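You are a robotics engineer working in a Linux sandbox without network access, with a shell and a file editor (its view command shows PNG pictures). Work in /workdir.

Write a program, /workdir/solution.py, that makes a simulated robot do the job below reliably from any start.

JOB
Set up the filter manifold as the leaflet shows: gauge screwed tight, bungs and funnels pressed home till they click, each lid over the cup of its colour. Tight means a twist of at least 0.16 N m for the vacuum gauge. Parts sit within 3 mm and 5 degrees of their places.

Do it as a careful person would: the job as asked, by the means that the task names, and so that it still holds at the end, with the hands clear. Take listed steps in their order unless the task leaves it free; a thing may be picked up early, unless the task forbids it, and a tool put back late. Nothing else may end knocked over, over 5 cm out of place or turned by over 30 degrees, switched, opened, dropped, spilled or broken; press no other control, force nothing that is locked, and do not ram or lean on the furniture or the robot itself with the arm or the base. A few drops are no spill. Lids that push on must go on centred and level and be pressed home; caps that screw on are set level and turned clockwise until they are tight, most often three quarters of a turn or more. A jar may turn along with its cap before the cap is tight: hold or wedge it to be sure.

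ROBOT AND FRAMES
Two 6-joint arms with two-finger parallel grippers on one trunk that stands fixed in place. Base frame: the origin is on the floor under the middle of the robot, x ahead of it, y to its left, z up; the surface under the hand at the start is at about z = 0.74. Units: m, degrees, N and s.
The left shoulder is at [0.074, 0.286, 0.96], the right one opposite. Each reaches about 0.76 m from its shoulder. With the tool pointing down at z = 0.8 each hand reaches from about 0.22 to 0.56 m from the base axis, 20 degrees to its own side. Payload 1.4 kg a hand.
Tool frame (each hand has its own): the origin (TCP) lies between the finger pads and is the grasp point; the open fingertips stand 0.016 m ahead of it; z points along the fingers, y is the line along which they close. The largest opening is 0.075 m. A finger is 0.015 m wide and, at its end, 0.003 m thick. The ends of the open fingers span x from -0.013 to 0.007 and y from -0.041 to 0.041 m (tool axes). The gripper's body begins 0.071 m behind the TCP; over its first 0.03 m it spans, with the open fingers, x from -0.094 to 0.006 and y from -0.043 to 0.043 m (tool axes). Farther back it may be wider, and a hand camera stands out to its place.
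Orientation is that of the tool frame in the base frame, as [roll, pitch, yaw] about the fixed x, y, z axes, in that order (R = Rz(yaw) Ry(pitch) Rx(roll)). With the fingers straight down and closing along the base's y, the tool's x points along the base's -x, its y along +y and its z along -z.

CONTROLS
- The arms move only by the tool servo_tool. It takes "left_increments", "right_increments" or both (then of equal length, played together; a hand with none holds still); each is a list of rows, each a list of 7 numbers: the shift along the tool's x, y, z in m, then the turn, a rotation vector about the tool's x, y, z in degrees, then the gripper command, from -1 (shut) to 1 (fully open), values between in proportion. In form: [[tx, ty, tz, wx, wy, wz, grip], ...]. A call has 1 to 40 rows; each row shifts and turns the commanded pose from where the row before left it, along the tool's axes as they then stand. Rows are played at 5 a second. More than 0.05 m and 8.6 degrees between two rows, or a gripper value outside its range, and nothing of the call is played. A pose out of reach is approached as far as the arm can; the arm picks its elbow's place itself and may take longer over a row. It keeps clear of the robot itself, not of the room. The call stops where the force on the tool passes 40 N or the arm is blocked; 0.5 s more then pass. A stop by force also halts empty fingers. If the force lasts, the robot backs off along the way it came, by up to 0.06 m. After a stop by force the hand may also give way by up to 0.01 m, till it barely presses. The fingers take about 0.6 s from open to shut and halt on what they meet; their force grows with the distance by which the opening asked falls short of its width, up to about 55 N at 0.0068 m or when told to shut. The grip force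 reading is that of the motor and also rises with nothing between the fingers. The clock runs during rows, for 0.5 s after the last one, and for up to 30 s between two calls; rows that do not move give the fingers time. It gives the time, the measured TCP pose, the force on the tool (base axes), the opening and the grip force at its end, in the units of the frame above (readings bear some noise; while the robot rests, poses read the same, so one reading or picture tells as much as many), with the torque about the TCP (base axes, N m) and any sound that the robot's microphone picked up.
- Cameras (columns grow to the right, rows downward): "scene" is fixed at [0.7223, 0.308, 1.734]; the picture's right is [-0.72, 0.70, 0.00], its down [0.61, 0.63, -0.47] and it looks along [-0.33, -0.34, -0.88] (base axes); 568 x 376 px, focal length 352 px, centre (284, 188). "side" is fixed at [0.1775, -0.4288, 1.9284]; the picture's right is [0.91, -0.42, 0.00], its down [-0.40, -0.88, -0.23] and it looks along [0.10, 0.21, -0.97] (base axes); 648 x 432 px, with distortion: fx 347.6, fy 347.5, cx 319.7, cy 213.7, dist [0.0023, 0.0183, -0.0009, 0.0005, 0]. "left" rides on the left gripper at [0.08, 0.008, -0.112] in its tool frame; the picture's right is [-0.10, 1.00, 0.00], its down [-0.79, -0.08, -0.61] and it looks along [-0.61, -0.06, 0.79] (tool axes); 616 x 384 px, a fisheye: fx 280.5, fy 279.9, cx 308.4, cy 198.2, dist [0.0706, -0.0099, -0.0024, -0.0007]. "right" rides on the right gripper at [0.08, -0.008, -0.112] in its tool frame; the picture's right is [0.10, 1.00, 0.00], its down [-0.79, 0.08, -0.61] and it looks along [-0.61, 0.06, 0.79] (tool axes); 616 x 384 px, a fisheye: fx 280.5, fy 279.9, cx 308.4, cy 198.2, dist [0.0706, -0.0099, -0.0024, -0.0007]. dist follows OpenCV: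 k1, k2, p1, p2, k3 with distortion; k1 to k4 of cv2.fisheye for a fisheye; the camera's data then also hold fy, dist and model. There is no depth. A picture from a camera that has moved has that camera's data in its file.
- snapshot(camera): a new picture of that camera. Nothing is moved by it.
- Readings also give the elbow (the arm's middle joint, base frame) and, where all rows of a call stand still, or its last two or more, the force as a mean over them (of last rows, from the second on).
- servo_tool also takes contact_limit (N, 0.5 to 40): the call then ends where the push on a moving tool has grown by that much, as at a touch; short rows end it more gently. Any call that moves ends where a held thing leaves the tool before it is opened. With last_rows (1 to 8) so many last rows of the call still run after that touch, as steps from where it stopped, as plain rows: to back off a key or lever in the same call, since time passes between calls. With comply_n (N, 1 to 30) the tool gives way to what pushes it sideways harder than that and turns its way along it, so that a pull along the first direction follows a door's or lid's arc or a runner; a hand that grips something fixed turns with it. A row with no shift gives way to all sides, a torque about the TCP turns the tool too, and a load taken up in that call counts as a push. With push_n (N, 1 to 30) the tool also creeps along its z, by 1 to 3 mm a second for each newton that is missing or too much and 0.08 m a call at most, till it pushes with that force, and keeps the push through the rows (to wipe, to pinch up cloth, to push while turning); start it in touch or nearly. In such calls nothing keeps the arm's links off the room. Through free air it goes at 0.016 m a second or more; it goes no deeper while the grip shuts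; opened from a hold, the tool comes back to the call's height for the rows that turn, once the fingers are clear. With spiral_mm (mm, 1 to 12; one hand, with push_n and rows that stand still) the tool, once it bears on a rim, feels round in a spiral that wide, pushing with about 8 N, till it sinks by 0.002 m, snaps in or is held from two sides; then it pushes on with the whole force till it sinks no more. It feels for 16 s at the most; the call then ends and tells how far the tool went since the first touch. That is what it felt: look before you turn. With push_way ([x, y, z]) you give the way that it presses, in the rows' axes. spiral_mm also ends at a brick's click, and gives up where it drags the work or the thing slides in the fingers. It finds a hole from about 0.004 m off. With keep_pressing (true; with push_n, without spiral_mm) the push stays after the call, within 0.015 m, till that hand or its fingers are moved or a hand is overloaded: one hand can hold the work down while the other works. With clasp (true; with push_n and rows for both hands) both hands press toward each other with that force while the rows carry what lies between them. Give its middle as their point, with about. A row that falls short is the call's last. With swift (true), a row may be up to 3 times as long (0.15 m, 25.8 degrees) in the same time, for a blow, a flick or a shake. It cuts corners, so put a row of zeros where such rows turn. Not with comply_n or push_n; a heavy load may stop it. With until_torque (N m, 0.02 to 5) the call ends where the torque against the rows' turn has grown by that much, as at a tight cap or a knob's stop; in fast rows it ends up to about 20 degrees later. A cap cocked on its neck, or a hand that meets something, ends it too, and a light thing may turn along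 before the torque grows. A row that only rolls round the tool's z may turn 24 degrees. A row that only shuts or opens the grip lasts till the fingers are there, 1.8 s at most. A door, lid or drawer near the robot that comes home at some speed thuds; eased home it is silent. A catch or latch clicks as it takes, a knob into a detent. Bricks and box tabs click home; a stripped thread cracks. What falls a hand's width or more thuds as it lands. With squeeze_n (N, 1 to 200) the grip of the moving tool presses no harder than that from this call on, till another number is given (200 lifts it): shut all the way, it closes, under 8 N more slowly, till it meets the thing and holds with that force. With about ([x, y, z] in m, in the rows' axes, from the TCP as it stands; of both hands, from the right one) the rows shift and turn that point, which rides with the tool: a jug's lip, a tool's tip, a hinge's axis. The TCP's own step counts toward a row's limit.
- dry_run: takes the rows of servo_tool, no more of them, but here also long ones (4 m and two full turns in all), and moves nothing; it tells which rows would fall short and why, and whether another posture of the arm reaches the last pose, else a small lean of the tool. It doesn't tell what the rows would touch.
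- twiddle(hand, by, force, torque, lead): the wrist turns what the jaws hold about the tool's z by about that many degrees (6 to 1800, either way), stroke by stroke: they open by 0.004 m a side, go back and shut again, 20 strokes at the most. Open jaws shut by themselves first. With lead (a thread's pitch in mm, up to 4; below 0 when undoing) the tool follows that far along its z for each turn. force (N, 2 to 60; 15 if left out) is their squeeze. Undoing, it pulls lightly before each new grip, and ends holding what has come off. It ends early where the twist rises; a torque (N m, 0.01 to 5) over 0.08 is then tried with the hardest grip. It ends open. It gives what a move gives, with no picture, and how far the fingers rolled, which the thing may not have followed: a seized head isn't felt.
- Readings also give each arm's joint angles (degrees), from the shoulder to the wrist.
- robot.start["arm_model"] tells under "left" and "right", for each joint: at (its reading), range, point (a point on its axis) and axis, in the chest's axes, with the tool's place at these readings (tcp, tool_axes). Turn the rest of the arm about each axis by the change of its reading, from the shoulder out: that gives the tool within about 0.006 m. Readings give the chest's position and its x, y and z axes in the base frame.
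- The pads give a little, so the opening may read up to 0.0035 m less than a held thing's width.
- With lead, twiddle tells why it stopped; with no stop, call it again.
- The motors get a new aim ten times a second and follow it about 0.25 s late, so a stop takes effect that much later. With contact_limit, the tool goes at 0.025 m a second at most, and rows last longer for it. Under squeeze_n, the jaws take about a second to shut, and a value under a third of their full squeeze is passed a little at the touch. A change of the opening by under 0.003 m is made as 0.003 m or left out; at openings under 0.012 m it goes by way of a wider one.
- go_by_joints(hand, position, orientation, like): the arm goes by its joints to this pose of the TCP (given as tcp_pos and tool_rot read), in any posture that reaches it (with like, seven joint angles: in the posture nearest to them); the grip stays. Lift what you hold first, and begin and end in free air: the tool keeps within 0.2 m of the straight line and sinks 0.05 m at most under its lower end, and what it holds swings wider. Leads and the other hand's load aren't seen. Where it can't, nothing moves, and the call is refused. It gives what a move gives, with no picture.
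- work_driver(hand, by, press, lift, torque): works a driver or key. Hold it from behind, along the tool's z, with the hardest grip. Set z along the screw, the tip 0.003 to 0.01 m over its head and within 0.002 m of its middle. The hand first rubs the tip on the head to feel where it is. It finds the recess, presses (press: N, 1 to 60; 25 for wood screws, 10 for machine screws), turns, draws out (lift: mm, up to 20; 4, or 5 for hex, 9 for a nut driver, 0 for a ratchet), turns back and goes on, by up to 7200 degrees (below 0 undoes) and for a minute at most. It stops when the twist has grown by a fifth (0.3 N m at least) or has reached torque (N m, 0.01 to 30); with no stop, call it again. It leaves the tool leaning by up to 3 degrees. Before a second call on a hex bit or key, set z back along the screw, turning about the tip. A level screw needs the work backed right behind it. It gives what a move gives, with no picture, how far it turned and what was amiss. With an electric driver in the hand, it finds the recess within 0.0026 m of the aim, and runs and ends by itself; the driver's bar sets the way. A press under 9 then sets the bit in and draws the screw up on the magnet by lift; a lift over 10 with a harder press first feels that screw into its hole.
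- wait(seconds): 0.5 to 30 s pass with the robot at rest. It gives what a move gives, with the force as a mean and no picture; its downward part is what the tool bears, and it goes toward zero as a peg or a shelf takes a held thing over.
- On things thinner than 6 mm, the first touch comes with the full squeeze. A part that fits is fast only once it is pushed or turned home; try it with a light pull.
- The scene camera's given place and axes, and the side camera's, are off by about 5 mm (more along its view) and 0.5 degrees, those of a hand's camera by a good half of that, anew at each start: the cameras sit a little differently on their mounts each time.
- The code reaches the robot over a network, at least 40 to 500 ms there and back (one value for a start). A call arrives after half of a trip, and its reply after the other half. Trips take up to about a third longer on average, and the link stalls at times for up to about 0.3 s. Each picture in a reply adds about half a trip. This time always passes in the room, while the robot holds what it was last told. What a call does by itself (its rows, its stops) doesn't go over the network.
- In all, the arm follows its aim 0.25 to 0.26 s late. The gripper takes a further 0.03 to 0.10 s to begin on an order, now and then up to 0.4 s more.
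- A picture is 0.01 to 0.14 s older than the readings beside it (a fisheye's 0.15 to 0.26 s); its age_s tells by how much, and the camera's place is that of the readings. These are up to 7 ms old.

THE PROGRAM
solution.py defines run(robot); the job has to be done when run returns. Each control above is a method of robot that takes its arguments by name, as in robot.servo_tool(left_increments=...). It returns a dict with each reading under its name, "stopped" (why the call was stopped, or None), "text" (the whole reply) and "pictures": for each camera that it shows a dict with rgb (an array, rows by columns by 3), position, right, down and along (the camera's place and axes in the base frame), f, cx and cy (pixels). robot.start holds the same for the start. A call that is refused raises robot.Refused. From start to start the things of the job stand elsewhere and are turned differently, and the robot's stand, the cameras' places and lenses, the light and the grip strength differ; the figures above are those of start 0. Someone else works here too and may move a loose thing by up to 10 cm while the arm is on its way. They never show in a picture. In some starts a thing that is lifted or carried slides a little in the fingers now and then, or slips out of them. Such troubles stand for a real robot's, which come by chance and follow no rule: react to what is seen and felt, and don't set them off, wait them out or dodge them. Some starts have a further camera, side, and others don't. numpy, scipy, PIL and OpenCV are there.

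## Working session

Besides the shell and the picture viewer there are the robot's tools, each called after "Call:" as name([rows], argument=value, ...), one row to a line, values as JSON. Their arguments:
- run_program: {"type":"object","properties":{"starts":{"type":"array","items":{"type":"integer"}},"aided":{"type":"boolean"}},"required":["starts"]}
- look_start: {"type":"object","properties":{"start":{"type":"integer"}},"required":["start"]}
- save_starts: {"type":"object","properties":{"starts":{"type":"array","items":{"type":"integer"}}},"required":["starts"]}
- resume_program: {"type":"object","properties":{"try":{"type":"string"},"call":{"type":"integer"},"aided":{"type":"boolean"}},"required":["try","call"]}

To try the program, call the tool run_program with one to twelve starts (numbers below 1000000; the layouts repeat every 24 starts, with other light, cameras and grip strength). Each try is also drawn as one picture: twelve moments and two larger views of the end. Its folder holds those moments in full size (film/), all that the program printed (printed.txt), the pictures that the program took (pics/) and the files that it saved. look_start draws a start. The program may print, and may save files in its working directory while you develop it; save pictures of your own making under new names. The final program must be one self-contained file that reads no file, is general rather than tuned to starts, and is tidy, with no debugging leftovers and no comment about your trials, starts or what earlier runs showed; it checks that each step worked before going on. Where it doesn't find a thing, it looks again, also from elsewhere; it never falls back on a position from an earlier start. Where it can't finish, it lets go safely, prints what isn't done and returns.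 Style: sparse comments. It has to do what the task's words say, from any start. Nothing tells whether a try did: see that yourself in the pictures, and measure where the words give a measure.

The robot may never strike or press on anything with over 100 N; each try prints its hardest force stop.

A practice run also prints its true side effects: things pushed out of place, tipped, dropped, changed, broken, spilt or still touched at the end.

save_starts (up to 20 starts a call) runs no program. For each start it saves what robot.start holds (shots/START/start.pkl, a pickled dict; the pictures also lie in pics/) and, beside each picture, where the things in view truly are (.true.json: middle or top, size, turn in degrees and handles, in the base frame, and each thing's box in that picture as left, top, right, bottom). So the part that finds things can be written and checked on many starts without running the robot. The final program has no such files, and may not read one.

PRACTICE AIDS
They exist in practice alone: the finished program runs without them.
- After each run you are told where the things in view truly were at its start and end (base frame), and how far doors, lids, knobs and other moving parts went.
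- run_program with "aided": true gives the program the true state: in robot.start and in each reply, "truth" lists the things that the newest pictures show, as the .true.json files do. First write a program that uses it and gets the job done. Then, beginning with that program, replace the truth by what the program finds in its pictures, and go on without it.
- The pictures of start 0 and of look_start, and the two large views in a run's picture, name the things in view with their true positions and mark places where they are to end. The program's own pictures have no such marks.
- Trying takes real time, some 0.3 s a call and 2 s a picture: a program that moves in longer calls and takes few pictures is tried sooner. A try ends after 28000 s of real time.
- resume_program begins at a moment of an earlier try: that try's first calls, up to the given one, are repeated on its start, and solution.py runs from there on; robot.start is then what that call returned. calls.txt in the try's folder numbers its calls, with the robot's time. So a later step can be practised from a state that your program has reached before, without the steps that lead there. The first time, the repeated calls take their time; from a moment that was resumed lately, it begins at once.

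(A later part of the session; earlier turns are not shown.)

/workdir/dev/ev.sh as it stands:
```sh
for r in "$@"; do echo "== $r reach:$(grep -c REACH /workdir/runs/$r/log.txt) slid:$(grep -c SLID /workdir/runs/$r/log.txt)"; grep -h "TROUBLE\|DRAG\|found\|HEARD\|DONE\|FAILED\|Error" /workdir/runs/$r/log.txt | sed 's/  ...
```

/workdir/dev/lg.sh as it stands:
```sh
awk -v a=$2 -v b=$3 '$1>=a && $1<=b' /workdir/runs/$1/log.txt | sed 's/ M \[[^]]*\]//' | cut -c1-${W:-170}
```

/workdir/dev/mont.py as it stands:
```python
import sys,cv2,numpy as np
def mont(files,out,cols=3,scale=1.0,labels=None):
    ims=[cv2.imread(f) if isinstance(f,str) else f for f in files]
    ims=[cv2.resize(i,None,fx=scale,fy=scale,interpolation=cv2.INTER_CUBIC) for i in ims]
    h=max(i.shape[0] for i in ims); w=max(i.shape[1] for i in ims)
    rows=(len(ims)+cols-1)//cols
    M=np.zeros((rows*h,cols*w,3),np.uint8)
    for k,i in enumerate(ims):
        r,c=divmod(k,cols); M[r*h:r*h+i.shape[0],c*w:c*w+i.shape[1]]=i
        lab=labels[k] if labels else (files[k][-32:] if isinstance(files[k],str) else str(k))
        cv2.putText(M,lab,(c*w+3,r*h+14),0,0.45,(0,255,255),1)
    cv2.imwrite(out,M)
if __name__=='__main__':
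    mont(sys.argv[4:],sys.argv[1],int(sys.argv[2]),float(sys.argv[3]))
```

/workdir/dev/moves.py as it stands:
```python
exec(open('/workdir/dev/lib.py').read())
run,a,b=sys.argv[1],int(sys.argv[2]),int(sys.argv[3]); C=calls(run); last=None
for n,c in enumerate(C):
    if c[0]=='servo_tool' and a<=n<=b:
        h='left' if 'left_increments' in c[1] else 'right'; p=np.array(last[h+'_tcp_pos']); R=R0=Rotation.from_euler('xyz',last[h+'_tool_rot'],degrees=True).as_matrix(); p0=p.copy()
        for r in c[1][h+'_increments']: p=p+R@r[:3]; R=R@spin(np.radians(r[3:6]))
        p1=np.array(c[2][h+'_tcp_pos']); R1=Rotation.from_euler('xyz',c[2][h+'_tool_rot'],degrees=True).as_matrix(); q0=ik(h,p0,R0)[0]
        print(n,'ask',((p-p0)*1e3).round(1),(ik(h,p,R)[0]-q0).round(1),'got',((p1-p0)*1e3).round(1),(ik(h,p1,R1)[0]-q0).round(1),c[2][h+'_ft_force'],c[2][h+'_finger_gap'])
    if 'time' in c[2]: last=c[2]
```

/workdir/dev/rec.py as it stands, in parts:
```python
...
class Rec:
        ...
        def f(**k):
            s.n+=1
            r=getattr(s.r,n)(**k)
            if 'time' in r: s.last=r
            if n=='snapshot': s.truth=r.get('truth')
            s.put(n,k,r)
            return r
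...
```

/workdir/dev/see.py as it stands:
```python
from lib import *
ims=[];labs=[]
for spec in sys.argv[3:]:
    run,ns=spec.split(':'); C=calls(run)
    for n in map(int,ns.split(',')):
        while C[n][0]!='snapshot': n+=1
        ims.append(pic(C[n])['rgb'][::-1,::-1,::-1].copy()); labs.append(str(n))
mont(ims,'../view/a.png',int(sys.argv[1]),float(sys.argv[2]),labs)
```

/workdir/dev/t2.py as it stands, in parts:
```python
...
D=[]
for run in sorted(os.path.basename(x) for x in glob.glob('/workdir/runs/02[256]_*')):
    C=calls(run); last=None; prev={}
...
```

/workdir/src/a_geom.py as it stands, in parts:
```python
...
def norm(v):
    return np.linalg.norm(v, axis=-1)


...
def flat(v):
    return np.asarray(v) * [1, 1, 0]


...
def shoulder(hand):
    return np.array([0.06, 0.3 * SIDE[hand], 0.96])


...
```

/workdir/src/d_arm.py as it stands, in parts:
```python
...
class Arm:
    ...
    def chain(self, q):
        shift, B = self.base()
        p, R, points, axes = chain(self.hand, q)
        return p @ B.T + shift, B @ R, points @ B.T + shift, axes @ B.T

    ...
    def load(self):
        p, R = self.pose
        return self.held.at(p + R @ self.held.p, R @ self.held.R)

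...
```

Call:
run_program(starts=[56,58,59,60,62,63,66,68,70,71], aided=true)

```text
start 56: the program ran to its end; ended at 926 s after 610 calls; force stops 0; side effects: none; picture: runs/028_start56/film.png
truly, at the start (base frame, m): vacuum manifold middle [0.426, -0.149, 0.78], turned -87.0 degrees; filter support middle [0.55, -0.053, 0.768], turned -83.0 degrees; porous disc middle [0.379, -0.388, 0.745], turned 33.0 degrees; red funnel lid middle [0.26, 0.246, 0.754], turned 102.0 degrees; filter support middle [0.633, -0.568, 0.768], turned 173.0 degrees; porous disc middle [0.322, -0.563, 0.745], turned 146.0 degrees; green funnel lid middle [0.696, 0.183, 0.754], turned -78.0 degrees; filter support middle [0.54, -0.386, 0.768], turned 73.0 degrees; porous disc middle [0.309, -0.429, 0.745], turned -64.0 degrees; blue funnel lid middle [0.442, 0.267, 0.754], turned 170.0 degrees; rubber bung middle [0.255, -0.092, 0.754], turned 45.0 degrees; filter funnel middle [0.258, -0.2, 0.768], turned -117.0 degrees; rubber bung middle [0.355, 0.197, 0.754], turned -107.0 degrees; filter funnel middle [0.541, 0.13, 0.768], turned 91.0 degrees; rubber bung middle [0.376, 0.353, 0.754], turned -161.0 degrees; filter funnel middle [0.538, 0.321, 0.768], turned 169.0 degrees
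truly, at the end (base frame, m): vacuum manifold middle [0.426, -0.149, 0.78], turned -87.0 degrees; filter support middle [0.425, -0.109, 0.836], turned -81.0 degrees; porous disc middle [0.425, -0.109, 0.864], turned 71.0 degrees; red funnel lid middle [0.421, -0.018, 0.938], turned 138.0 degrees; filter support middle [0.421, -0.019, 0.836], turned -126.0 degrees; green funnel lid middle [0.425, -0.109, 0.938], turned -114.0 degrees; filter support middle [0.429, -0.199, 0.836], turned 97.0 degrees; porous disc middle [0.421, -0.019, 0.864], turned -3.0 degrees; blue funnel lid middle [0.429, -0.199, 0.938], turned 117.0 degrees; rubber bung middle [0.424, -0.109, 0.818], turned 9.0 degrees; filter funnel middle [0.425, -0.109, 0.894], turned -167.0 degrees; rubber bung middle [0.42, -0.019, 0.818], turned -117.0 degrees; filter funnel middle [0.421, -0.019, 0.894], turned 130.0 degrees; rubber bung middle [0.428, -0.199, 0.818], turned 146.0 degrees; filter funnel middle [0.429, -0.199, 0.894], turned 166.0 degrees; vacuum gauge middle [0.432, -0.274, 0.816], turned 67.0 degrees

start 58: the program ran to its end; ended at 1170 s after 737 calls; force stops 0; side effects: none; picture: runs/028_start58/film.png
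truly, at the start (base frame, m): vacuum manifold middle [0.433, -0.127, 0.78], turned -92.0 degrees; filter support middle [0.273, -0.207, 0.768], turned 132.0 degrees; porous disc middle [0.291, -0.102, 0.745], turned 124.0 degrees; red funnel lid middle [0.309, -0.024, 0.754], turned 95.0 degrees; filter support middle [0.563, -0.279, 0.768], turned 143.0 degrees; porous disc middle [0.588, -0.421, 0.745], turned 164.0 degrees; green funnel lid middle [0.237, 0.071, 0.754], turned -119.0 degrees; filter support middle [0.307, -0.55, 0.768], turned 13.0 degrees; porous disc middle [0.267, -0.401, 0.745], turned -138.0 degrees; blue funnel lid middle [0.627, 0.054, 0.754], turned 94.0 degrees; rubber bung middle [0.323, 0.116, 0.754], turned 132.0 degrees; filter funnel middle [0.225, 0.321, 0.768], turned -179.0 degrees; rubber bung middle [0.271, 0.24, 0.754], turned 36.0 degrees; filter funnel middle [0.491, 0.16, 0.768], turned -4.0 degrees; rubber bung middle [0.404, 0.242, 0.754], turned 48.0 degrees; filter funnel middle [0.587, 0.275, 0.768], turned -147.0 degrees
truly, at the end (base frame, m): vacuum manifold middle [0.433, -0.127, 0.78], turned -92.0 degrees; filter support middle [0.431, -0.176, 0.836], turned 95.0 degrees; porous disc middle [0.438, 0.004, 0.864], turned 63.0 degrees; red funnel lid middle [0.438, 0.003, 0.938], turned 82.0 degrees; filter support middle [0.435, -0.086, 0.836], turned 168.0 degrees; porous disc middle [0.431, -0.176, 0.864], turned 90.0 degrees; green funnel lid middle [0.434, -0.087, 0.938], turned -71.0 degrees; filter support middle [0.438, 0.004, 0.836], turned 49.0 degrees; porous disc middle [0.435, -0.086, 0.864], turned -57.0 degrees; blue funnel lid middle [0.432, -0.176, 0.938], turned 69.0 degrees; rubber bung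 middle [0.431, -0.176, 0.818], turned 96.0 degrees; filter funnel middle [0.438, 0.004, 0.894], turned 143.0 degrees; rubber bung middle [0.438, 0.004, 0.818], turned -1.0 degrees; filter funnel middle [0.435, -0.086, 0.894], turned -168.0 degrees; rubber bung middle [0.435, -0.086, 0.818], turned 12.0 degrees; filter funnel middle [0.431, -0.176, 0.894], turned 114.0 degrees

start 59: the program ran to its end; ended at 928 s after 605 calls; force stops 0; side effects: none; picture: runs/028_start59/film.png
truly, at the start (base frame, m): vacuum manifold middle [0.456, -0.331, 0.78], turned -87.0 degrees; filter support middle [0.292, -0.572, 0.768], turned 140.0 degrees; porous disc middle [0.278, -0.65, 0.745], turned -93.0 degrees; red funnel lid middle [0.284, -0.257, 0.754], turned 168.0 degrees; filter support middle [0.388, -0.609, 0.768], turned 19.0 degrees; porous disc middle [0.271, -0.356, 0.745], turned -62.0 degrees; green funnel lid middle [0.558, 0.018, 0.754], turned 119.0 degrees; filter support middle [0.395, -0.702, 0.768], turned -163.0 degrees; porous disc middle [0.567, -0.526, 0.745], turned 53.0 degrees; blue funnel lid middle [0.432, 0.05, 0.754], turned -93.0 degrees; rubber bung middle [0.323, -0.083, 0.754], turned 143.0 degrees; filter funnel middle [0.419, -0.066, 0.768], turned -86.0 degrees; rubber bung middle [0.257, -0.001, 0.754], turned 30.0 degrees; filter funnel middle [0.697, 0.015, 0.768], turned 179.0 degrees; rubber bung middle [0.244, 0.068, 0.754], turned -119.0 degrees; filter funnel middle [0.343, 0.089, 0.768], turned 92.0 degrees
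truly, at the end (base frame, m): vacuum manifold middle [0.455, -0.331, 0.78], turned -87.0 degrees; filter support middle [0.457, -0.381, 0.836], turned 176.0 degrees; porous disc middle [0.457, -0.381, 0.864], turned -45.0 degrees; red funnel lid middle [0.448, -0.202, 0.938], turned 84.0 degrees; filter support middle [0.453, -0.291, 0.836], turned 67.0 degrees; porous disc middle [0.454, -0.291, 0.864], turned -13.0 degrees; green funnel lid middle [0.453, -0.29, 0.938], turned 81.0 degrees; filter support middle [0.449, -0.201, 0.836], turned -103.0 degrees; porous disc middle [0.449, -0.201, 0.864], turned 62.0 degrees; blue funnel lid middle [0.457, -0.381, 0.938], turned -92.0 degrees; rubber bung middle [0.457, -0.381, 0.818], turned 95.0 degrees; filter funnel middle [0.457, -0.381, 0.894], turned 169.0 degrees; rubber bung middle [0.453, -0.291, 0.818], turned -42.0 degrees; filter funnel middle [0.453, -0.291, 0.894], turned -178.0 degrees; rubber bung middle [0.449, -0.201, 0.818], turned -180.0 degrees; filter funnel middle [0.449, -0.201, 0.894], turned 122.0 degrees

start 60: the program ran to its end; ended at 1242 s after 800 calls; force stops 0; side effects: none; picture: runs/028_start60/film.png
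truly, at the start (base frame, m): vacuum manifold middle [0.54, -0.14, 0.78], turned -90.0 degrees; filter support middle [0.499, -0.477, 0.768], turned -117.0 degrees; porous disc middle [0.407, -0.166, 0.745], turned 113.0 degrees; red funnel lid middle [0.349, -0.018, 0.754], turned 28.0 degrees; filter support middle [0.575, -0.596, 0.768], turned 34.0 degrees; porous disc middle [0.496, -0.576, 0.745], turned -108.0 degrees; green funnel lid middle [0.331, 0.09, 0.754], turned 7.0 degrees; filter support middle [0.792, -0.478, 0.768], turned 92.0 degrees; porous disc middle [0.775, -0.406, 0.745], turned -63.0 degrees; blue funnel lid middle [0.59, 0.155, 0.754], turned 26.0 degrees; rubber bung middle [0.637, -0.138, 0.754], turned -114.0 degrees; filter funnel middle [0.688, 0.171, 0.768], turned 10.0 degrees; rubber bung middle [0.421, 0.083, 0.754], turned 57.0 degrees; filter funnel middle [0.562, 0.274, 0.768], turned -126.0 degrees; rubber bung middle [0.398, 0.174, 0.754], turned -73.0 degrees; filter funnel middle [0.373, 0.25, 0.768], turned -12.0 degrees
truly, at the end (base frame, m): vacuum manifold middle [0.54, -0.141, 0.78], turned -90.0 degrees; filter support middle [0.54, -0.19, 0.836], turned -141.0 degrees; porous disc middle [0.54, -0.19, 0.864], turned 28.0 degrees; red funnel lid middle [0.539, -0.01, 0.938], turned 16.0 degrees; filter support middle [0.54, -0.01, 0.836], turned 104.0 degrees; porous disc middle [0.54, -0.01, 0.864], turned -37.0 degrees; green funnel lid middle [0.539, -0.1, 0.938], turned -29.0 degrees; filter support middle [0.54, -0.1, 0.836], turned 60.0 degrees; porous disc middle [0.54, -0.1, 0.864], turned -38.0 degrees; blue funnel lid middle [0.539, -0.19, 0.938], turned -21.0 degrees; rubber bung middle [0.54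, -0.01, 0.818], turned -77.0 degrees; filter funnel middle [0.54, -0.01, 0.894], turned 88.0 degrees; rubber bung middle [0.54, -0.1, 0.818], turned 33.0 degrees; filter funnel middle [0.54, -0.19, 0.894], turned 124.0 degrees; rubber bung middle [0.54, -0.19, 0.818], turned -123.0 degrees; filter funnel middle [0.54, -0.1, 0.894], turned -151.0 degrees

start 62: the program ran to its end; ended at 999 s after 577 calls; force stops 0; side effects: none; picture: runs/028_start62/film.png
truly, at the start (base frame, m): vacuum manifold middle [0.441, -0.326, 0.78], turned -7.0 degrees; filter support middle [0.332, -0.476, 0.768], turned -89.0 degrees; porous disc middle [0.332, -0.616, 0.745], turned -122.0 degrees; red funnel lid middle [0.419, -0.05, 0.754], turned -171.0 degrees; filter support middle [0.435, -0.501, 0.768], turned -98.0 degrees; porous disc middle [0.645, -0.572, 0.745], turned -25.0 degrees; green funnel lid middle [0.501, 0.14, 0.754], turned 113.0 degrees; filter support middle [0.344, -0.717, 0.768], turned -23.0 degrees; porous disc middle [0.402, -0.637, 0.745], turned -161.0 degrees; blue funnel lid middle [0.578, -0.002, 0.754], turned 12.0 degrees; rubber bung middle [0.575, -0.117, 0.754], turned -27.0 degrees; filter funnel middle [0.292, -0.121, 0.768], turned -105.0 degrees; rubber bung middle [0.617, 0.082, 0.754], turned -143.0 degrees; filter funnel middle [0.294, 0.051, 0.768], turned -162.0 degrees; rubber bung middle [0.571, -0.197, 0.754], turned -109.0 degrees; filter funnel middle [0.419, -0.182, 0.768], turned 98.0 degrees
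truly, at the end (base frame, m): vacuum manifold middle [0.441, -0.326, 0.78], turned -7.0 degrees; filter support middle [0.311, -0.311, 0.836], turned -57.0 degrees; porous disc middle [0.401, -0.322, 0.864], turned -72.0 degrees; red funnel lid middle [0.311, -0.311, 0.938], turned 158.0 degrees; filter support middle [0.401, -0.321, 0.836], turned -74.0 degrees; porous disc middle [0.311, -0.311, 0.864], turned -13.0 degrees; green funnel lid middle [0.401, -0.321, 0.938], turned 67.0 degrees; filter support middle [0.49, -0.332, 0.836], turned 37.0 degrees; porous disc middle [0.49, -0.332, 0.864], turned -113.0 degrees; blue funnel lid middle [0.49, -0.332, 0.938], turned -24.0 degrees; rubber bung middle [0.49, -0.332, 0.818], turned 73.0 degrees; filter funnel middle [0.401, -0.321, 0.894], turned -158.0 degrees; rubber bung middle [0.401, -0.321, 0.818], turned 179.0 degrees; filter funnel middle [0.311, -0.311, 0.894], turned 107.0 degrees; rubber bung middle [0.311, -0.311, 0.818], turned 178.0 degrees; filter funnel middle [0.49, -0.332, 0.894], turned -120.0 degrees

start 63: the program ran to its end; ended at 1078 s after 656 calls; force stops 0; side effects: none; picture: runs/028_start63/film.png
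truly, at the start (base frame, m): vacuum manifold middle [0.502, -0.333, 0.78], turned -90.0 degrees; filter support middle [0.601, -0.587, 0.768], turned -109.0 degrees; porous disc middle [0.421, -0.593, 0.745], turned -21.0 degrees; red funnel lid middle [0.686, -0.056, 0.754], turned 125.0 degrees; filter support middle [0.333, -0.833, 0.768], turned 12.0 degrees; porous disc middle [0.302, -0.541, 0.745], turned -78.0 degrees; green funnel lid middle [0.344, -0.365, 0.754], turned -106.0 degrees; filter support middle [0.433, -0.863, 0.768], turned 116.0 degrees; porous disc middle [0.399, -0.695, 0.745], turned -62.0 degrees; blue funnel lid middle [0.627, -0.181, 0.754], turned 118.0 degrees; rubber bung middle [0.366, -0.202, 0.754], turned 15.0 degrees; filter funnel middle [0.414, -0.073, 0.768], turned -21.0 degrees; rubber bung middle [0.521, 0.003, 0.754], turned 172.0 degrees; filter funnel middle [0.463, 0.129, 0.768], turned 5.0 degrees; rubber bung middle [0.29, -0.013, 0.754], turned -144.0 degrees; filter funnel middle [0.314, 0.101, 0.768], turned -94.0 degrees
truly, at the end (base frame, m): vacuum manifold middle [0.502, -0.333, 0.78], turned -90.0 degrees; filter support middle [0.503, -0.383, 0.836], turned -96.0 degrees; porous disc middle [0.503, -0.202, 0.864], turned 27.0 degrees; red funnel lid middle [0.502, -0.203, 0.938], turned 124.0 degrees; filter support middle [0.502, -0.293, 0.836], turned 75.0 degrees; porous disc middle [0.502, -0.293, 0.864], turned -27.0 degrees; green funnel lid middle [0.502, -0.292, 0.938], turned -94.0 degrees; filter support middle [0.502, -0.203, 0.836], turned -174.0 degrees; porous disc middle [0.503, -0.382, 0.864], turned -28.0 degrees; blue funnel lid middle [0.502, -0.383, 0.938], turned 143.0 degrees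; rubber bung middle [0.502, -0.383, 0.818], turned -8.0 degrees; filter funnel middle [0.502, -0.203, 0.894], turned -168.0 degrees; rubber bung middle [0.502, -0.203, 0.818], turned 148.0 degrees; filter funnel middle [0.503, -0.383, 0.894], turned -120.0 degrees; rubber bung middle [0.502, -0.293, 0.818], turned 168.0 degrees; filter funnel middle [0.502, -0.293, 0.894], turned -164.0 degrees

start 66: the program ran to its end; ended at 1307 s after 858 calls; force stops 9, the hardest at 55 N; side effects: none; picture: runs/028_start66/film.png
truly, at the start (base frame, m): vacuum manifold middle [0.496, -0.193, 0.78], turned -91.0 degrees; filter support middle [0.732, -0.614, 0.768], turned -27.0 degrees; porous disc middle [0.435, -0.432, 0.745], turned 152.0 degrees; red funnel lid middle [0.425, 0.163, 0.754], turned -110.0 degrees; filter support middle [0.64, -0.702, 0.768], turned -136.0 degrees; porous disc middle [0.319, -0.253, 0.745], turned 16.0 degrees; green funnel lid middle [0.353, -0.111, 0.754], turned -143.0 degrees; filter support middle [0.455, -0.52, 0.768], turned 91.0 degrees; porous disc middle [0.645, -0.595, 0.745], turned -130.0 degrees; blue funnel lid middle [0.632, 0.144, 0.754], turned -68.0 degrees; rubber bung middle [0.59, -0.171, 0.754], turned -172.0 degrees; filter funnel middle [0.355, 0.023, 0.768], turned 153.0 degrees; rubber bung middle [0.277, -0.191, 0.754], turned -7.0 degrees; filter funnel middle [0.451, 0.038, 0.768], turned -75.0 degrees; rubber bung middle [0.54, 0.155, 0.754], turned -146.0 degrees; filter funnel middle [0.693, 0.25, 0.768], turned -46.0 degrees
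truly, at the end (base frame, m): vacuum manifold middle [0.496, -0.193, 0.78], turned -91.0 degrees; filter support middle [0.497, -0.153, 0.836], turned 13.0 degrees; porous disc middle [0.497, -0.153, 0.864], turned -162.0 degrees; red funnel lid middle [0.497, -0.063, 0.938], turned -135.0 degrees; filter support middle [0.498, -0.063, 0.836], turned -65.0 degrees; porous disc middle [0.495, -0.243, 0.864], turned 137.0 degrees; green funnel lid middle [0.496, -0.153, 0.938], turned -154.0 degrees; filter support middle [0.496, -0.243, 0.836], turned 127.0 degrees; porous disc middle [0.498, -0.063, 0.864], turned -107.0 degrees; blue funnel lid middle [0.495, -0.242, 0.938], turned -126.0 degrees; rubber bung middle [0.498, -0.063, 0.818], turned -159.0 degrees; filter funnel middle [0.497, -0.153, 0.894], turned -166.0 degrees; rubber bung middle [0.497, -0.153, 0.818], turned -43.0 degrees; filter funnel middle [0.496, -0.243, 0.894], turned -152.0 degrees; rubber bung middle [0.495, -0.243, 0.818], turned -147.0 degrees; filter funnel middle [0.498, -0.063, 0.894], turned -146.0 degrees

start 68: the program ran to its end; ended at 1161 s after 668 calls; force stops 0; side effects: none; picture: runs/028_start68/film.png
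truly, at the start (base frame, m): vacuum manifold middle [0.44, -0.241, 0.78], turned -90.0 degrees; filter support middle [0.566, -0.202, 0.768], turned -72.0 degrees; porous disc middle [0.654, -0.589, 0.745], turned -46.0 degrees; red funnel lid middle [0.556, 0.12, 0.754], turned -19.0 degrees; filter support middle [0.3, -0.277, 0.768], turned -31.0 degrees; porous disc middle [0.548, -0.401, 0.745], turned -59.0 degrees; green funnel lid middle [0.247, -0.066, 0.754], turned 103.0 degrees; filter support middle [0.307, -0.603, 0.768], turned -14.0 degrees; porous disc middle [0.667, -0.505, 0.745], turned 8.0 degrees; blue funnel lid middle [0.668, 0.126, 0.754], turned -16.0 degrees; rubber bung middle [0.216, 0.025, 0.754], turned 34.0 degrees; filter funnel middle [0.267, -0.163, 0.768], turned -104.0 degrees; rubber bung middle [0.332, 0.038, 0.754], turned -148.0 degrees; filter funnel middle [0.419, 0.031, 0.768], turned 163.0 degrees; rubber bung middle [0.281, 0.108, 0.754], turned -37.0 degrees; filter funnel middle [0.449, 0.243, 0.768], turned -150.0 degrees
truly, at the end (base frame, m): vacuum manifold middle [0.44, -0.241, 0.78], turned -90.0 degrees; filter support middle [0.44, -0.111, 0.836], turned -59.0 degrees; porous disc middle [0.44, -0.29, 0.864], turned 11.0 degrees; red funnel lid middle [0.44, -0.11, 0.938], turned -43.0 degrees; filter support middle [0.44, -0.2, 0.836], turned -56.0 degrees; porous disc middle [0.44, -0.2, 0.864], turned -61.0 degrees; green funnel lid middle [0.439, -0.2, 0.938], turned 30.0 degrees; filter support middle [0.44, -0.29, 0.836], turned 32.0 degrees; porous disc middle [0.44, -0.111, 0.864], turned 69.0 degrees; blue funnel lid middle [0.439, -0.29, 0.938], turned -75.0 degrees; rubber bung middle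 [0.44, -0.29, 0.818], turned -2.0 degrees; filter funnel middle [0.44, -0.2, 0.894], turned -178.0 degrees; rubber bung middle [0.44, -0.11, 0.818], turned 163.0 degrees; filter funnel middle [0.44, -0.29, 0.894], turned 167.0 degrees; rubber bung middle [0.44, -0.2, 0.818], turned -86.0 degrees; filter funnel middle [0.44, -0.111, 0.894], turned 132.0 degrees

start 70: the program ran to its end; ended at 896 s after 589 calls; force stops 0; side effects: none; picture: runs/028_start70/film.png
truly, at the start (base frame, m): vacuum manifold middle [0.49, -0.291, 0.78], turned -90.0 degrees; filter support middle [0.278, -0.381, 0.768], turned 127.0 degrees; porous disc middle [0.731, -0.606, 0.745], turned 77.0 degrees; red funnel lid middle [0.284, 0.179, 0.754], turned -178.0 degrees; filter support middle [0.597, -0.573, 0.758], turned 87.0 degrees; porous disc middle [0.611, -0.418, 0.745], turned 167.0 degrees; green funnel lid middle [0.436, 0.032, 0.754], turned 14.0 degrees; filter support middle [0.291, -0.473, 0.768], turned 164.0 degrees; porous disc middle [0.35, -0.658, 0.745], turned -27.0 degrees; blue funnel lid middle [0.298, -0.113, 0.754], turned -77.0 degrees; rubber bung middle [0.609, -0.252, 0.754], turned 91.0 degrees; filter funnel middle [0.322, 0.093, 0.768], turned 3.0 degrees; rubber bung middle [0.304, -0.246, 0.754], turned 155.0 degrees; filter funnel middle [0.386, -0.112, 0.768], turned 91.0 degrees; rubber bung middle [0.388, 0.165, 0.754], turned 175.0 degrees; filter funnel middle [0.639, 0.0, 0.768], turned 5.0 degrees
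truly, at the end (base frame, m): vacuum manifold middle [0.49, -0.291, 0.78], turned -90.0 degrees; filter support middle [0.49, -0.25, 0.836], turned -160.0 degrees; porous disc middle [0.49, -0.34, 0.864], turned 88.0 degrees; red funnel lid middle [0.489, -0.16, 0.938], turned 134.0 degrees; filter support middle [0.49, -0.16, 0.836], turned 155.0 degrees; porous disc middle [0.49, -0.16, 0.864], turned 141.0 degrees; green funnel lid middle [0.49, -0.251, 0.938], turned -9.0 degrees; filter support middle [0.49, -0.34, 0.836], turned -161.0 degrees; porous disc middle [0.49, -0.25, 0.864], turned 24.0 degrees; blue funnel lid middle [0.49, -0.34, 0.938], turned -125.0 degrees; rubber bung middle [0.49, -0.16, 0.818], turned 103.0 degrees; filter funnel middle [0.49, -0.25, 0.894], turned 180.0 degrees; rubber bung middle [0.49, -0.25, 0.818], turned 154.0 degrees; filter funnel middle [0.49, -0.34, 0.894], turned 165.0 degrees; rubber bung middle [0.49, -0.34, 0.818], turned 128.0 degrees; filter funnel middle [0.49, -0.16, 0.894], turned -91.0 degrees

start 71: the program ran to its end; ended at 1209 s after 749 calls; force stops 0; side effects: none; picture: runs/028_start71/film.png
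truly, at the start (base frame, m): vacuum manifold middle [0.434, -0.208, 0.78], turned 0.0 degrees; filter support middle [0.344, -0.42, 0.768], turned 98.0 degrees; porous disc middle [0.614, -0.625, 0.745], turned 76.0 degrees; red funnel lid middle [0.549, -0.084, 0.754], turned 158.0 degrees; filter support middle [0.317, -0.507, 0.768], turned 117.0 degrees; porous disc middle [0.49, -0.724, 0.745], turned -147.0 degrees; green funnel lid middle [0.339, 0.02, 0.754], turned 104.0 degrees; filter support middle [0.701, -0.513, 0.768], turned 30.0 degrees; porous disc middle [0.421, -0.311, 0.745], turned -15.0 degrees; blue funnel lid middle [0.632, 0.203, 0.754], turned -58.0 degrees; rubber bung middle [0.724, 0.126, 0.754], turned 42.0 degrees; filter funnel middle [0.438, 0.077, 0.768], turned -1.0 degrees; rubber bung middle [0.325, 0.116, 0.754], turned 60.0 degrees; filter funnel middle [0.543, 0.03, 0.768], turned 35.0 degrees; rubber bung middle [0.435, -0.039, 0.754], turned -82.0 degrees; filter funnel middle [0.504, 0.189, 0.768], turned 136.0 degrees
truly, at the end (base frame, m): vacuum manifold middle [0.434, -0.208, 0.78], turned 0.0 degrees; filter support middle [0.484, -0.208, 0.836], turned 129.0 degrees; porous disc middle [0.484, -0.209, 0.864], turned 85.0 degrees; red funnel lid middle [0.304, -0.208, 0.938], turned 158.0 degrees; filter support middle [0.304, -0.208, 0.836], turned 175.0 degrees; porous disc middle [0.394, -0.209, 0.864], turned -86.0 degrees; green funnel lid middle [0.393, -0.208, 0.938], turned 68.0 degrees; filter support middle [0.394, -0.208, 0.836], turned 93.0 degrees; porous disc middle [0.304, -0.208, 0.864], turned 6.0 degrees; blue funnel lid middle [0.484, -0.208, 0.938], turned -117.0 degrees; rubber bung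 middle [0.484, -0.208, 0.818], turned -1.0 degrees; filter funnel middle [0.394, -0.208, 0.894], turned 88.0 degrees; rubber bung middle [0.304, -0.208, 0.818], turned 25.0 degrees; filter funnel middle [0.304, -0.208, 0.894], turned 100.0 degrees; rubber bung middle [0.394, -0.208, 0.818], turned -106.0 degrees; filter funnel middle [0.484, -0.208, 0.894], turned 116.0 degrees
```

```bash
cd /workdir/dev; N=22 sh ev.sh 028_start{56,58,59,60,62,63,66,68,70,71} | grep -v "HEARD snap"
```

```text
== 028_start56 reach:0 slid:6
518 804 TROUBLE a lid is not where it was
524 811  found green lid at 714.7 183.3 754.0 tilt 0 {}
610 926 DONE cpu 74 []
== 028_start58 reach:0 slid:2
439 699 TROUBLE the manifold is not where it was
466 744  found {}
484 771 TROUBLE the manifold is not where it was
510 817  found {}
523 839 TROUBLE the manifold is not where it was
544 874  found {}
558 897 TROUBLE the manifold is not where it was
578 932  found {}
737 1170 DONE cpu 92 []
== 028_start59 reach:2 slid:4
448 706 TROUBLE a funnel would not go in
605 928 DONE cpu 66 []
== 028_start60 reach:1 slid:2
51 94  found  gauge at 428.5 -328.8 758.5 tilt 0 {}
437 703 DRAG  disc at 771.5 -407.4 745.0 tilt 0 -45.2 6.8 0.0
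456 733  found  disc at 734.7 -397.9 745.0 tilt 0 {}
456 733 DRAG  disc at 734.7 -397.9 745.0 tilt 0 -49.5 7.2 -0.0
471 758  found  disc at 695.0 -393.6 745.0 tilt 0 {}
572 900 TROUBLE the manifold is not where it was
592 934  found {}
605 953 TROUBLE the manifold is not where it was
624 986  found {}
800 1242 DONE cpu 106 []
== 028_start62 reach:0 slid:4
577 998 DONE cpu 62 []
== 028_start63 reach:0 slid:3
656 1078 DONE cpu 68 []
== 028_start66 reach:0 slid:2
388 657 TROUBLE the hand is held up
458 745 TROUBLE  2 (right hand): the force on the tool passed its limit at 44 N (the readings are from after t
473 764 TROUBLE  2 (right hand): the force on the tool passed its limit at 40 N (the readings are from after t
493 788 TROUBLE  2 (right hand): the force on the tool passed its limit at 42 N (the readings are from after t
508 806 TROUBLE  2 (right hand): the force on the tool passed its limit at 55 N (the readings are from after t
523 825 TROUBLE  2 (right hand): the force on the tool passed its limit at 46 N (the readings are from after t
542 848 TROUBLE  2 (right hand): the force on the tool passed its limit at 42 N (the readings are from after t
565 876 TROUBLE  1 (right hand): the force on the tool passed its limit at 40 N (the readings are from after t
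581 896 TROUBLE  2 (right hand): the force on the tool passed its limit at 44 N (the readings are from after t
596 914 TROUBLE  2 (right hand): the force on the tool passed its limit at 46 N (the readings are from after t
858 1307 DONE cpu 101 []
== 028_start68 reach:20 slid:4
401 718 TROUBLE the manifold is not where it was
418 748  found {}
530 940 TROUBLE a lid is not where it was
536 949  found blue lid at 730.4 109.1 754.0 tilt 0 {}
601 1056 TROUBLE the hand is held up
665 1155 TROUBLE the arm fell short
668 1161 DONE cpu 71 []
== 028_start70 reach:0 slid:0
51 92 TROUBLE a gauge is not where it was
57 102  found  gauge at 334.2 -566.0 758.5 tilt 0 {}
360 568 DRAG  disc at 730.6 -607.6 745.0 tilt 0 -42.9 19.7 0.0
374 595  found  disc at 699.8 -592.4 745.0 tilt 0 {}
374 595 DRAG  disc at 699.8 -592.4 745.0 tilt 0 -72.8 33.3 -0.0
388 622  found  disc at 640.2 -567.3 745.0 tilt 0 {}
589 896 DONE cpu 79 []
== 028_start71 reach:0 slid:7
214 410 TROUBLE a bung is not where it was
220 421  found  bung at 357.0 174.2 754.0 tilt 0 {}
505 846 TROUBLE the manifold is not where it was
523 877  found {}
749 1209 DONE cpu 73 []
```

```bash
cd /workdir/dev && export OMP_NUM_THREADS=1 OPENBLAS_NUM_THREADS=1; W=200 sh lg.sh 028_start66 376 390; W=200 sh lg.sh 028_start66 445 462 | sed 's/stopped in.*measured//'; grep "CARRY.*funnel" ../runs/028_start66/log.txt | cut -c1-160; python moves.py 028_start66 454 458 | cut -c1-200; grep -h -B2 "manifold is not" ../runs/028_start{58,60,68,71}/log.txt | grep -v "^--" | cut -c1-100 | head -12
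```

```text
376 639   settle 4 left 0.8 1.2 0.6
378 642   withdraw p 491.6 -60.1 885.8 F [4.4, 2.5, 3.7] gap 41.7 
381 645   inspect ('disc', 0) True 0.0 0.0 0.0 tilt 0.3 q 0.61 true ERR 0.6 -0.0 0.5 tilt 0
381 645 CARRY right  disc at 431.7 -434.8 745.0 tilt 0 pitch 6 roll 4 cost 0.0 -> ('disc', 1) pitch 6 roll -5 cost 0.3 grip (40, 1.5, 12, 0, 0) cpu 68
383 651   refit disc 1.0 0.3 -0.9 q 0.56
385 653   refit disc -5.2 2.3 4.6 q 0.43
387 655   refit disc 6.3 -2.5 -1.9 q 0.44
388 657 TROUBLE the hand is held up p 427.3 -432.2 759.9 F [-4.5, 0.4, 8.3] gap 55.4 
388 657   withdraw p 427.3 -432.2 759.9 F [-4.5, 0.4, 8.3] gap 55.4 
390 660 CARRY right  disc at 433.7 -434.7 745.0 tilt 0 pitch 6 roll 4 cost 0.0 -> ('disc', 1) pitch 6 roll -5 cost 0.3 grip (40, 1.5, 12, 0, 0) cpu 68
445 728   inspect ('disc', 1) True 0.0 0.0 0.0 tilt 0.3 q 0.68 true ERR 0.3 -0.5 0.5 tilt 0
445 728 CARRY right  disc at 316.3 -256.0 745.0 tilt 0 pitch 0 roll -2 cost 0.0 -> ('disc', 2) pitch 0 roll -4 cost 0.3 grip (40, 1.5, 12, 0, 0) cpu 71
447 733   refit disc 1.3 1.0 -0.4 q 0.57
449 735   refit disc 0.3 0.7 -1.2 q 0.68
456 744   settle 7 left -3.5 -0.2 0.3
457 744   refit disc -4.6 0.6 -5.4 q 0.61
458 745 TROUBLE  one p 316.1 -254.5 759.9 F 
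458 745   withdraw p 316.1 -254.5 759.9 F [1.8, -1.4, 17.0] gap 53.4 
460 749 CARRY right  disc at 313.4 -253.8 745.0 tilt 0 pitch 6 roll -12 cost 0.0 -> ('disc', 2) pitch 6 roll -4 cost 0.3 grip (40, 1.5, 12, 0, 0) cpu 71
462 751   refit disc 4.8 1.3 0.1 q 0.63
633 970 CARRY left  funnel at 694.4 248.3 767.7 tilt 90 pitch 48 roll -38 cost 0.5 -> ('funnel', 0) pitch 42 roll -105 cost 0.5 grip (55.5, 45, 0, 0, 0) cpu 79
679 1041 CARRY right  funnel at 450.0 35.6 767.7 tilt 90 pitch 13 roll -53 cost 0.4 -> ('funnel', 2) pitch 84 roll -1 cost 1.6 grip (55.5, 58, 8, 0, 0.4) cpu 84
714 1100 CARRY right  funnel at 352.9 21.4 767.7 tilt 90 pitch 17 roll 67 cost 0.3 -> ('funnel', 1) pitch 78 roll 6 cost 1.3 grip (55.5, 30, 0, 0, 0.1) cpu 88
454 ask [ 1.6  0.3 -1.1] [ 0.1 -0.2  0.6 -1.2  0.2  0.2] got [-0.2  0.2  0. ] [ 0.1 -0.3  0.5 -0.6  0.1  0.1] [3.8, -3.5, 30.2] 0.0534
455 ask [ 1.8  0.2 -1.2] [ 0.   0.1  0.1 -0.7  0.1  0.1] got [-0.5  0.  -0.8] [ 0.   0.   0.3 -0.4 -0.   0. ] [4.0, -4.0, 32.1] 0.0534
456 ask [ 2.2  0.2 -0.6] [ 0.   0.1 -0.1 -0.4  0.1  0.1] got [-0.5  0.1 -0.7] [ 0.1  0.2 -0.1  0.1  0.2  0.1] [2.0, -4.5, 31.9] 0.0534
458 ask [-0.8  0.6 -3.4] [ 0.1  0.1  0.9 -1.6 -0.1  0.1] got [1.8 0.1 3.4] [-0.  -1.   0.3 -0.1 -0.  -0. ] [1.8, -1.4, 17.0] 0.0534
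434 689   refit funnel -0.3 0.4 1.1 q 0.70
435 691   shut p 598.6 284.3 769.9 F [6.3, 0.2, 2.8] M [0.08, -0.03, 0.0] gap 54.1 
439 699 TROUBLE the manifold is not where it was p 429.8 -169.7 950.9 F [-2.4, 2.2, 1.8] M [0.04, 0.
479 761   refit funnel 0.3 1.0 2.2 q 0.61
480 763   shut p 598.0 279.7 769.7 F [6.5, 0.0, 0.7] M [0.01, 0.02, 0.0] gap 54.9 
484 771 TROUBLE the manifold is not where it was p 425.8 -176.3 947.8 F [-1.8, 2.9, 1.2] M [0.0, 0.0
518 828   refit funnel -0.3 -2.0 1.3 q 0.65
519 831   shut p 595.0 293.0 769.7 F [0.0, -0.3, 0.2] M [-0.01, -0.01, -0.01] gap 55.8 
523 839 TROUBLE the manifold is not where it was p 426.5 -178.1 954.3 F [-2.4, 3.0, 1.2] M [0.01, 0.
553 887   refit funnel 0.2 0.9 1.2 q 0.80
554 889   shut p 599.9 298.0 774.6 F [-2.4, -0.8, 0.0] M [0.02, 0.0, 0.01] gap 55.6 
558 897 TROUBLE the manifold is not where it was p 422.7 -168.7 961.0 F [-1.5, 3.3, 1.7] M [0.05, 0.
```

```bash
cd /workdir/dev && export OMP_NUM_THREADS=1 OPENBLAS_NUM_THREADS=1; python see.py 3 0.75 028_start58:439,484 028_start60:572 028_start68:401 028_start71:505 028_start66:452
```

```text
(no output)
```

View /workdir/view/a.png

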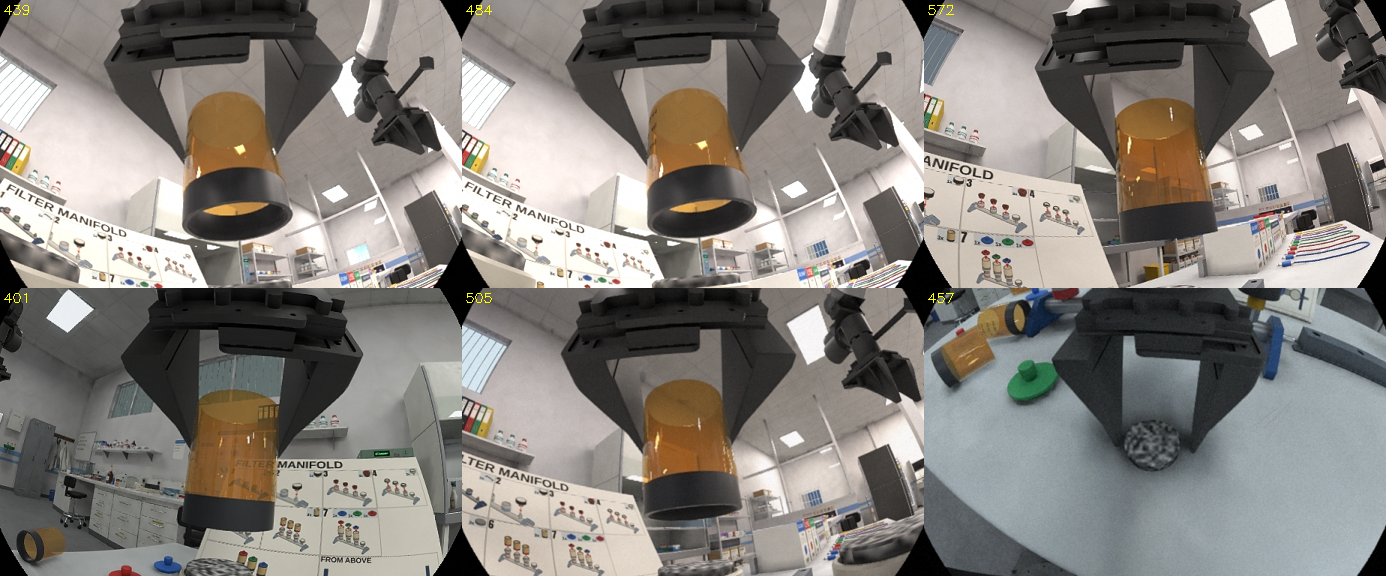

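```bash
cd /workdir/dev && export OMP_NUM_THREADS=1 OPENBLAS_NUM_THREADS=1; python moves.py 028_start66 446 453 | cut -c1-200 | sed 's/\] \[[^]]*\] got/] got/'; W=120 sh lg.sh 028_start66 460 512 | grep "refit\|settle" | cut -c1-50 | paste - - -; sed -i "s/02\[256\]_/02[68]_/" t2.py; python t2.py >/dev/null; cat > t7.py <<'E'
from lib import *
D=pickle.load(open('moves.pkl','rb'))
z=np.array([chain(d['h'],d['q']+d['qg'])[0][2] for d in D]); r=np.array([norm(flat(chain(d['h'],d['q']+d['qg'])[0]-shoulder(d['h']))) for d in D]); f=np.array([d['f1'][2] for d in D])
for lo,hi in ((0,.2),(.2,.25),(.25,.3),(.3,.4),(.4,.5),(.5,.8)):
    k=(r>lo)&(r<=hi); print(lo,k.sum(),np.percentile(f[k],[1,50,90,97,99]).round(1))
from collections import Counter
print([(d['run'][9:],d['n'],int(d['f1'][2]),int(zz*1e3)) for d,zz in zip(D,z) if d['f1'][2]>8 and d['run'] not in('028_start66','026_start22')][:90])
E
python t7.py
```

```text
446 ask [-178.4 -103.8 -127.7] got [-179.9 -103.4 -126. ] [-14.2 -27.3  73.2 -44.6  -0.2  88.4] [3.4, 1.5, -1.0] 0.0538
448 ask [  2.3   0.4 -46.2] got [  2.9  -0.3 -45.9] [ -0.2   6.7   3.5 -11.   -0.    0.3] [0.4, 0.7, 1.3] 0.0538
450 ask [ -0.5   1.2 -26.2] got [  0.2   1.3 -23.1] [ 0.2  4.2  0.8 -4.9  0.   0.2] [0.2, -1.2, 12.6] 0.0538
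451 ask [-0.5 -0.  -3.1] got [-0.3  0.2 -0.6] [ 0.   0.1 -0.  -0.   0.   0. ] [2.5, -3.2, 22.0] 0.0534
452 ask [-0.3 -0.2 -2.5] got [-1.1 -0.3 -1. ] [-0.1  0.4 -0.2  0.3 -0.2 -0.1] [1.1, -2.2, 25.0] 0.0534
453 ask [ 0.5  0.  -1.6] got [-1.7 -0.4 -0.8] [-0.   0.2  0.   0.2  0.  -0.1] [2.6, -3.2, 29.2] 0.0534
462 751   refit disc 4.8 1.3 0.1 q 0.63	464 753   refit disc -0.3 0.3 -0.8 q 0.57	471 762   settle 7 left -2.0 -0.3 0.1
472 762   refit disc -1.6 -1.0 -5.0 q 0.54	477 770   refit disc -0.5 0.1 0.8 q 0.80	479 772   refit disc 0.2 0.6 -0.3 q 0.72
486 781   settle 7 left -2.2 -1.3 1.1	487 781   refit disc -2.2 -1.0 -3.2 q 0.59	497 794   refit disc 3.9 2.4 -0.1 q 0.66
499 796   refit disc 0.6 1.7 -0.7 q 0.63	506 805   settle 7 left -2.2 -0.4 0.1	507 805   refit disc -1.8 -1.0 -4.7 q 0.54
512 812   refit disc 1.5 -3.4 -0.5 q 0.64		
0 14 [-3.   0.6  1.6  2.3  2.6]
0.2 148 [-2.3  0.9  1.7  2.2  2.7]
0.25 510 [-2.7  1.  27.1 33.2 36.4]
0.3 1082 [-3.3  0.3  1.7  3.2 22.2]
0.4 2788 [-3.9 -0.2  1.6  2.2  3. ]
0.5 1886 [-3.   0.   1.6  2.4  4.4]
[('2', 380, 13, 796), ('2', 381, 24, 794), ('2', 382, 30, 792), ('2', 383, 33, 789), ('2', 384, 36, 787), ('21', 1076, 9, 762), ('21', 1077, 8, 762), ('60', 481, 8, 758)]
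```

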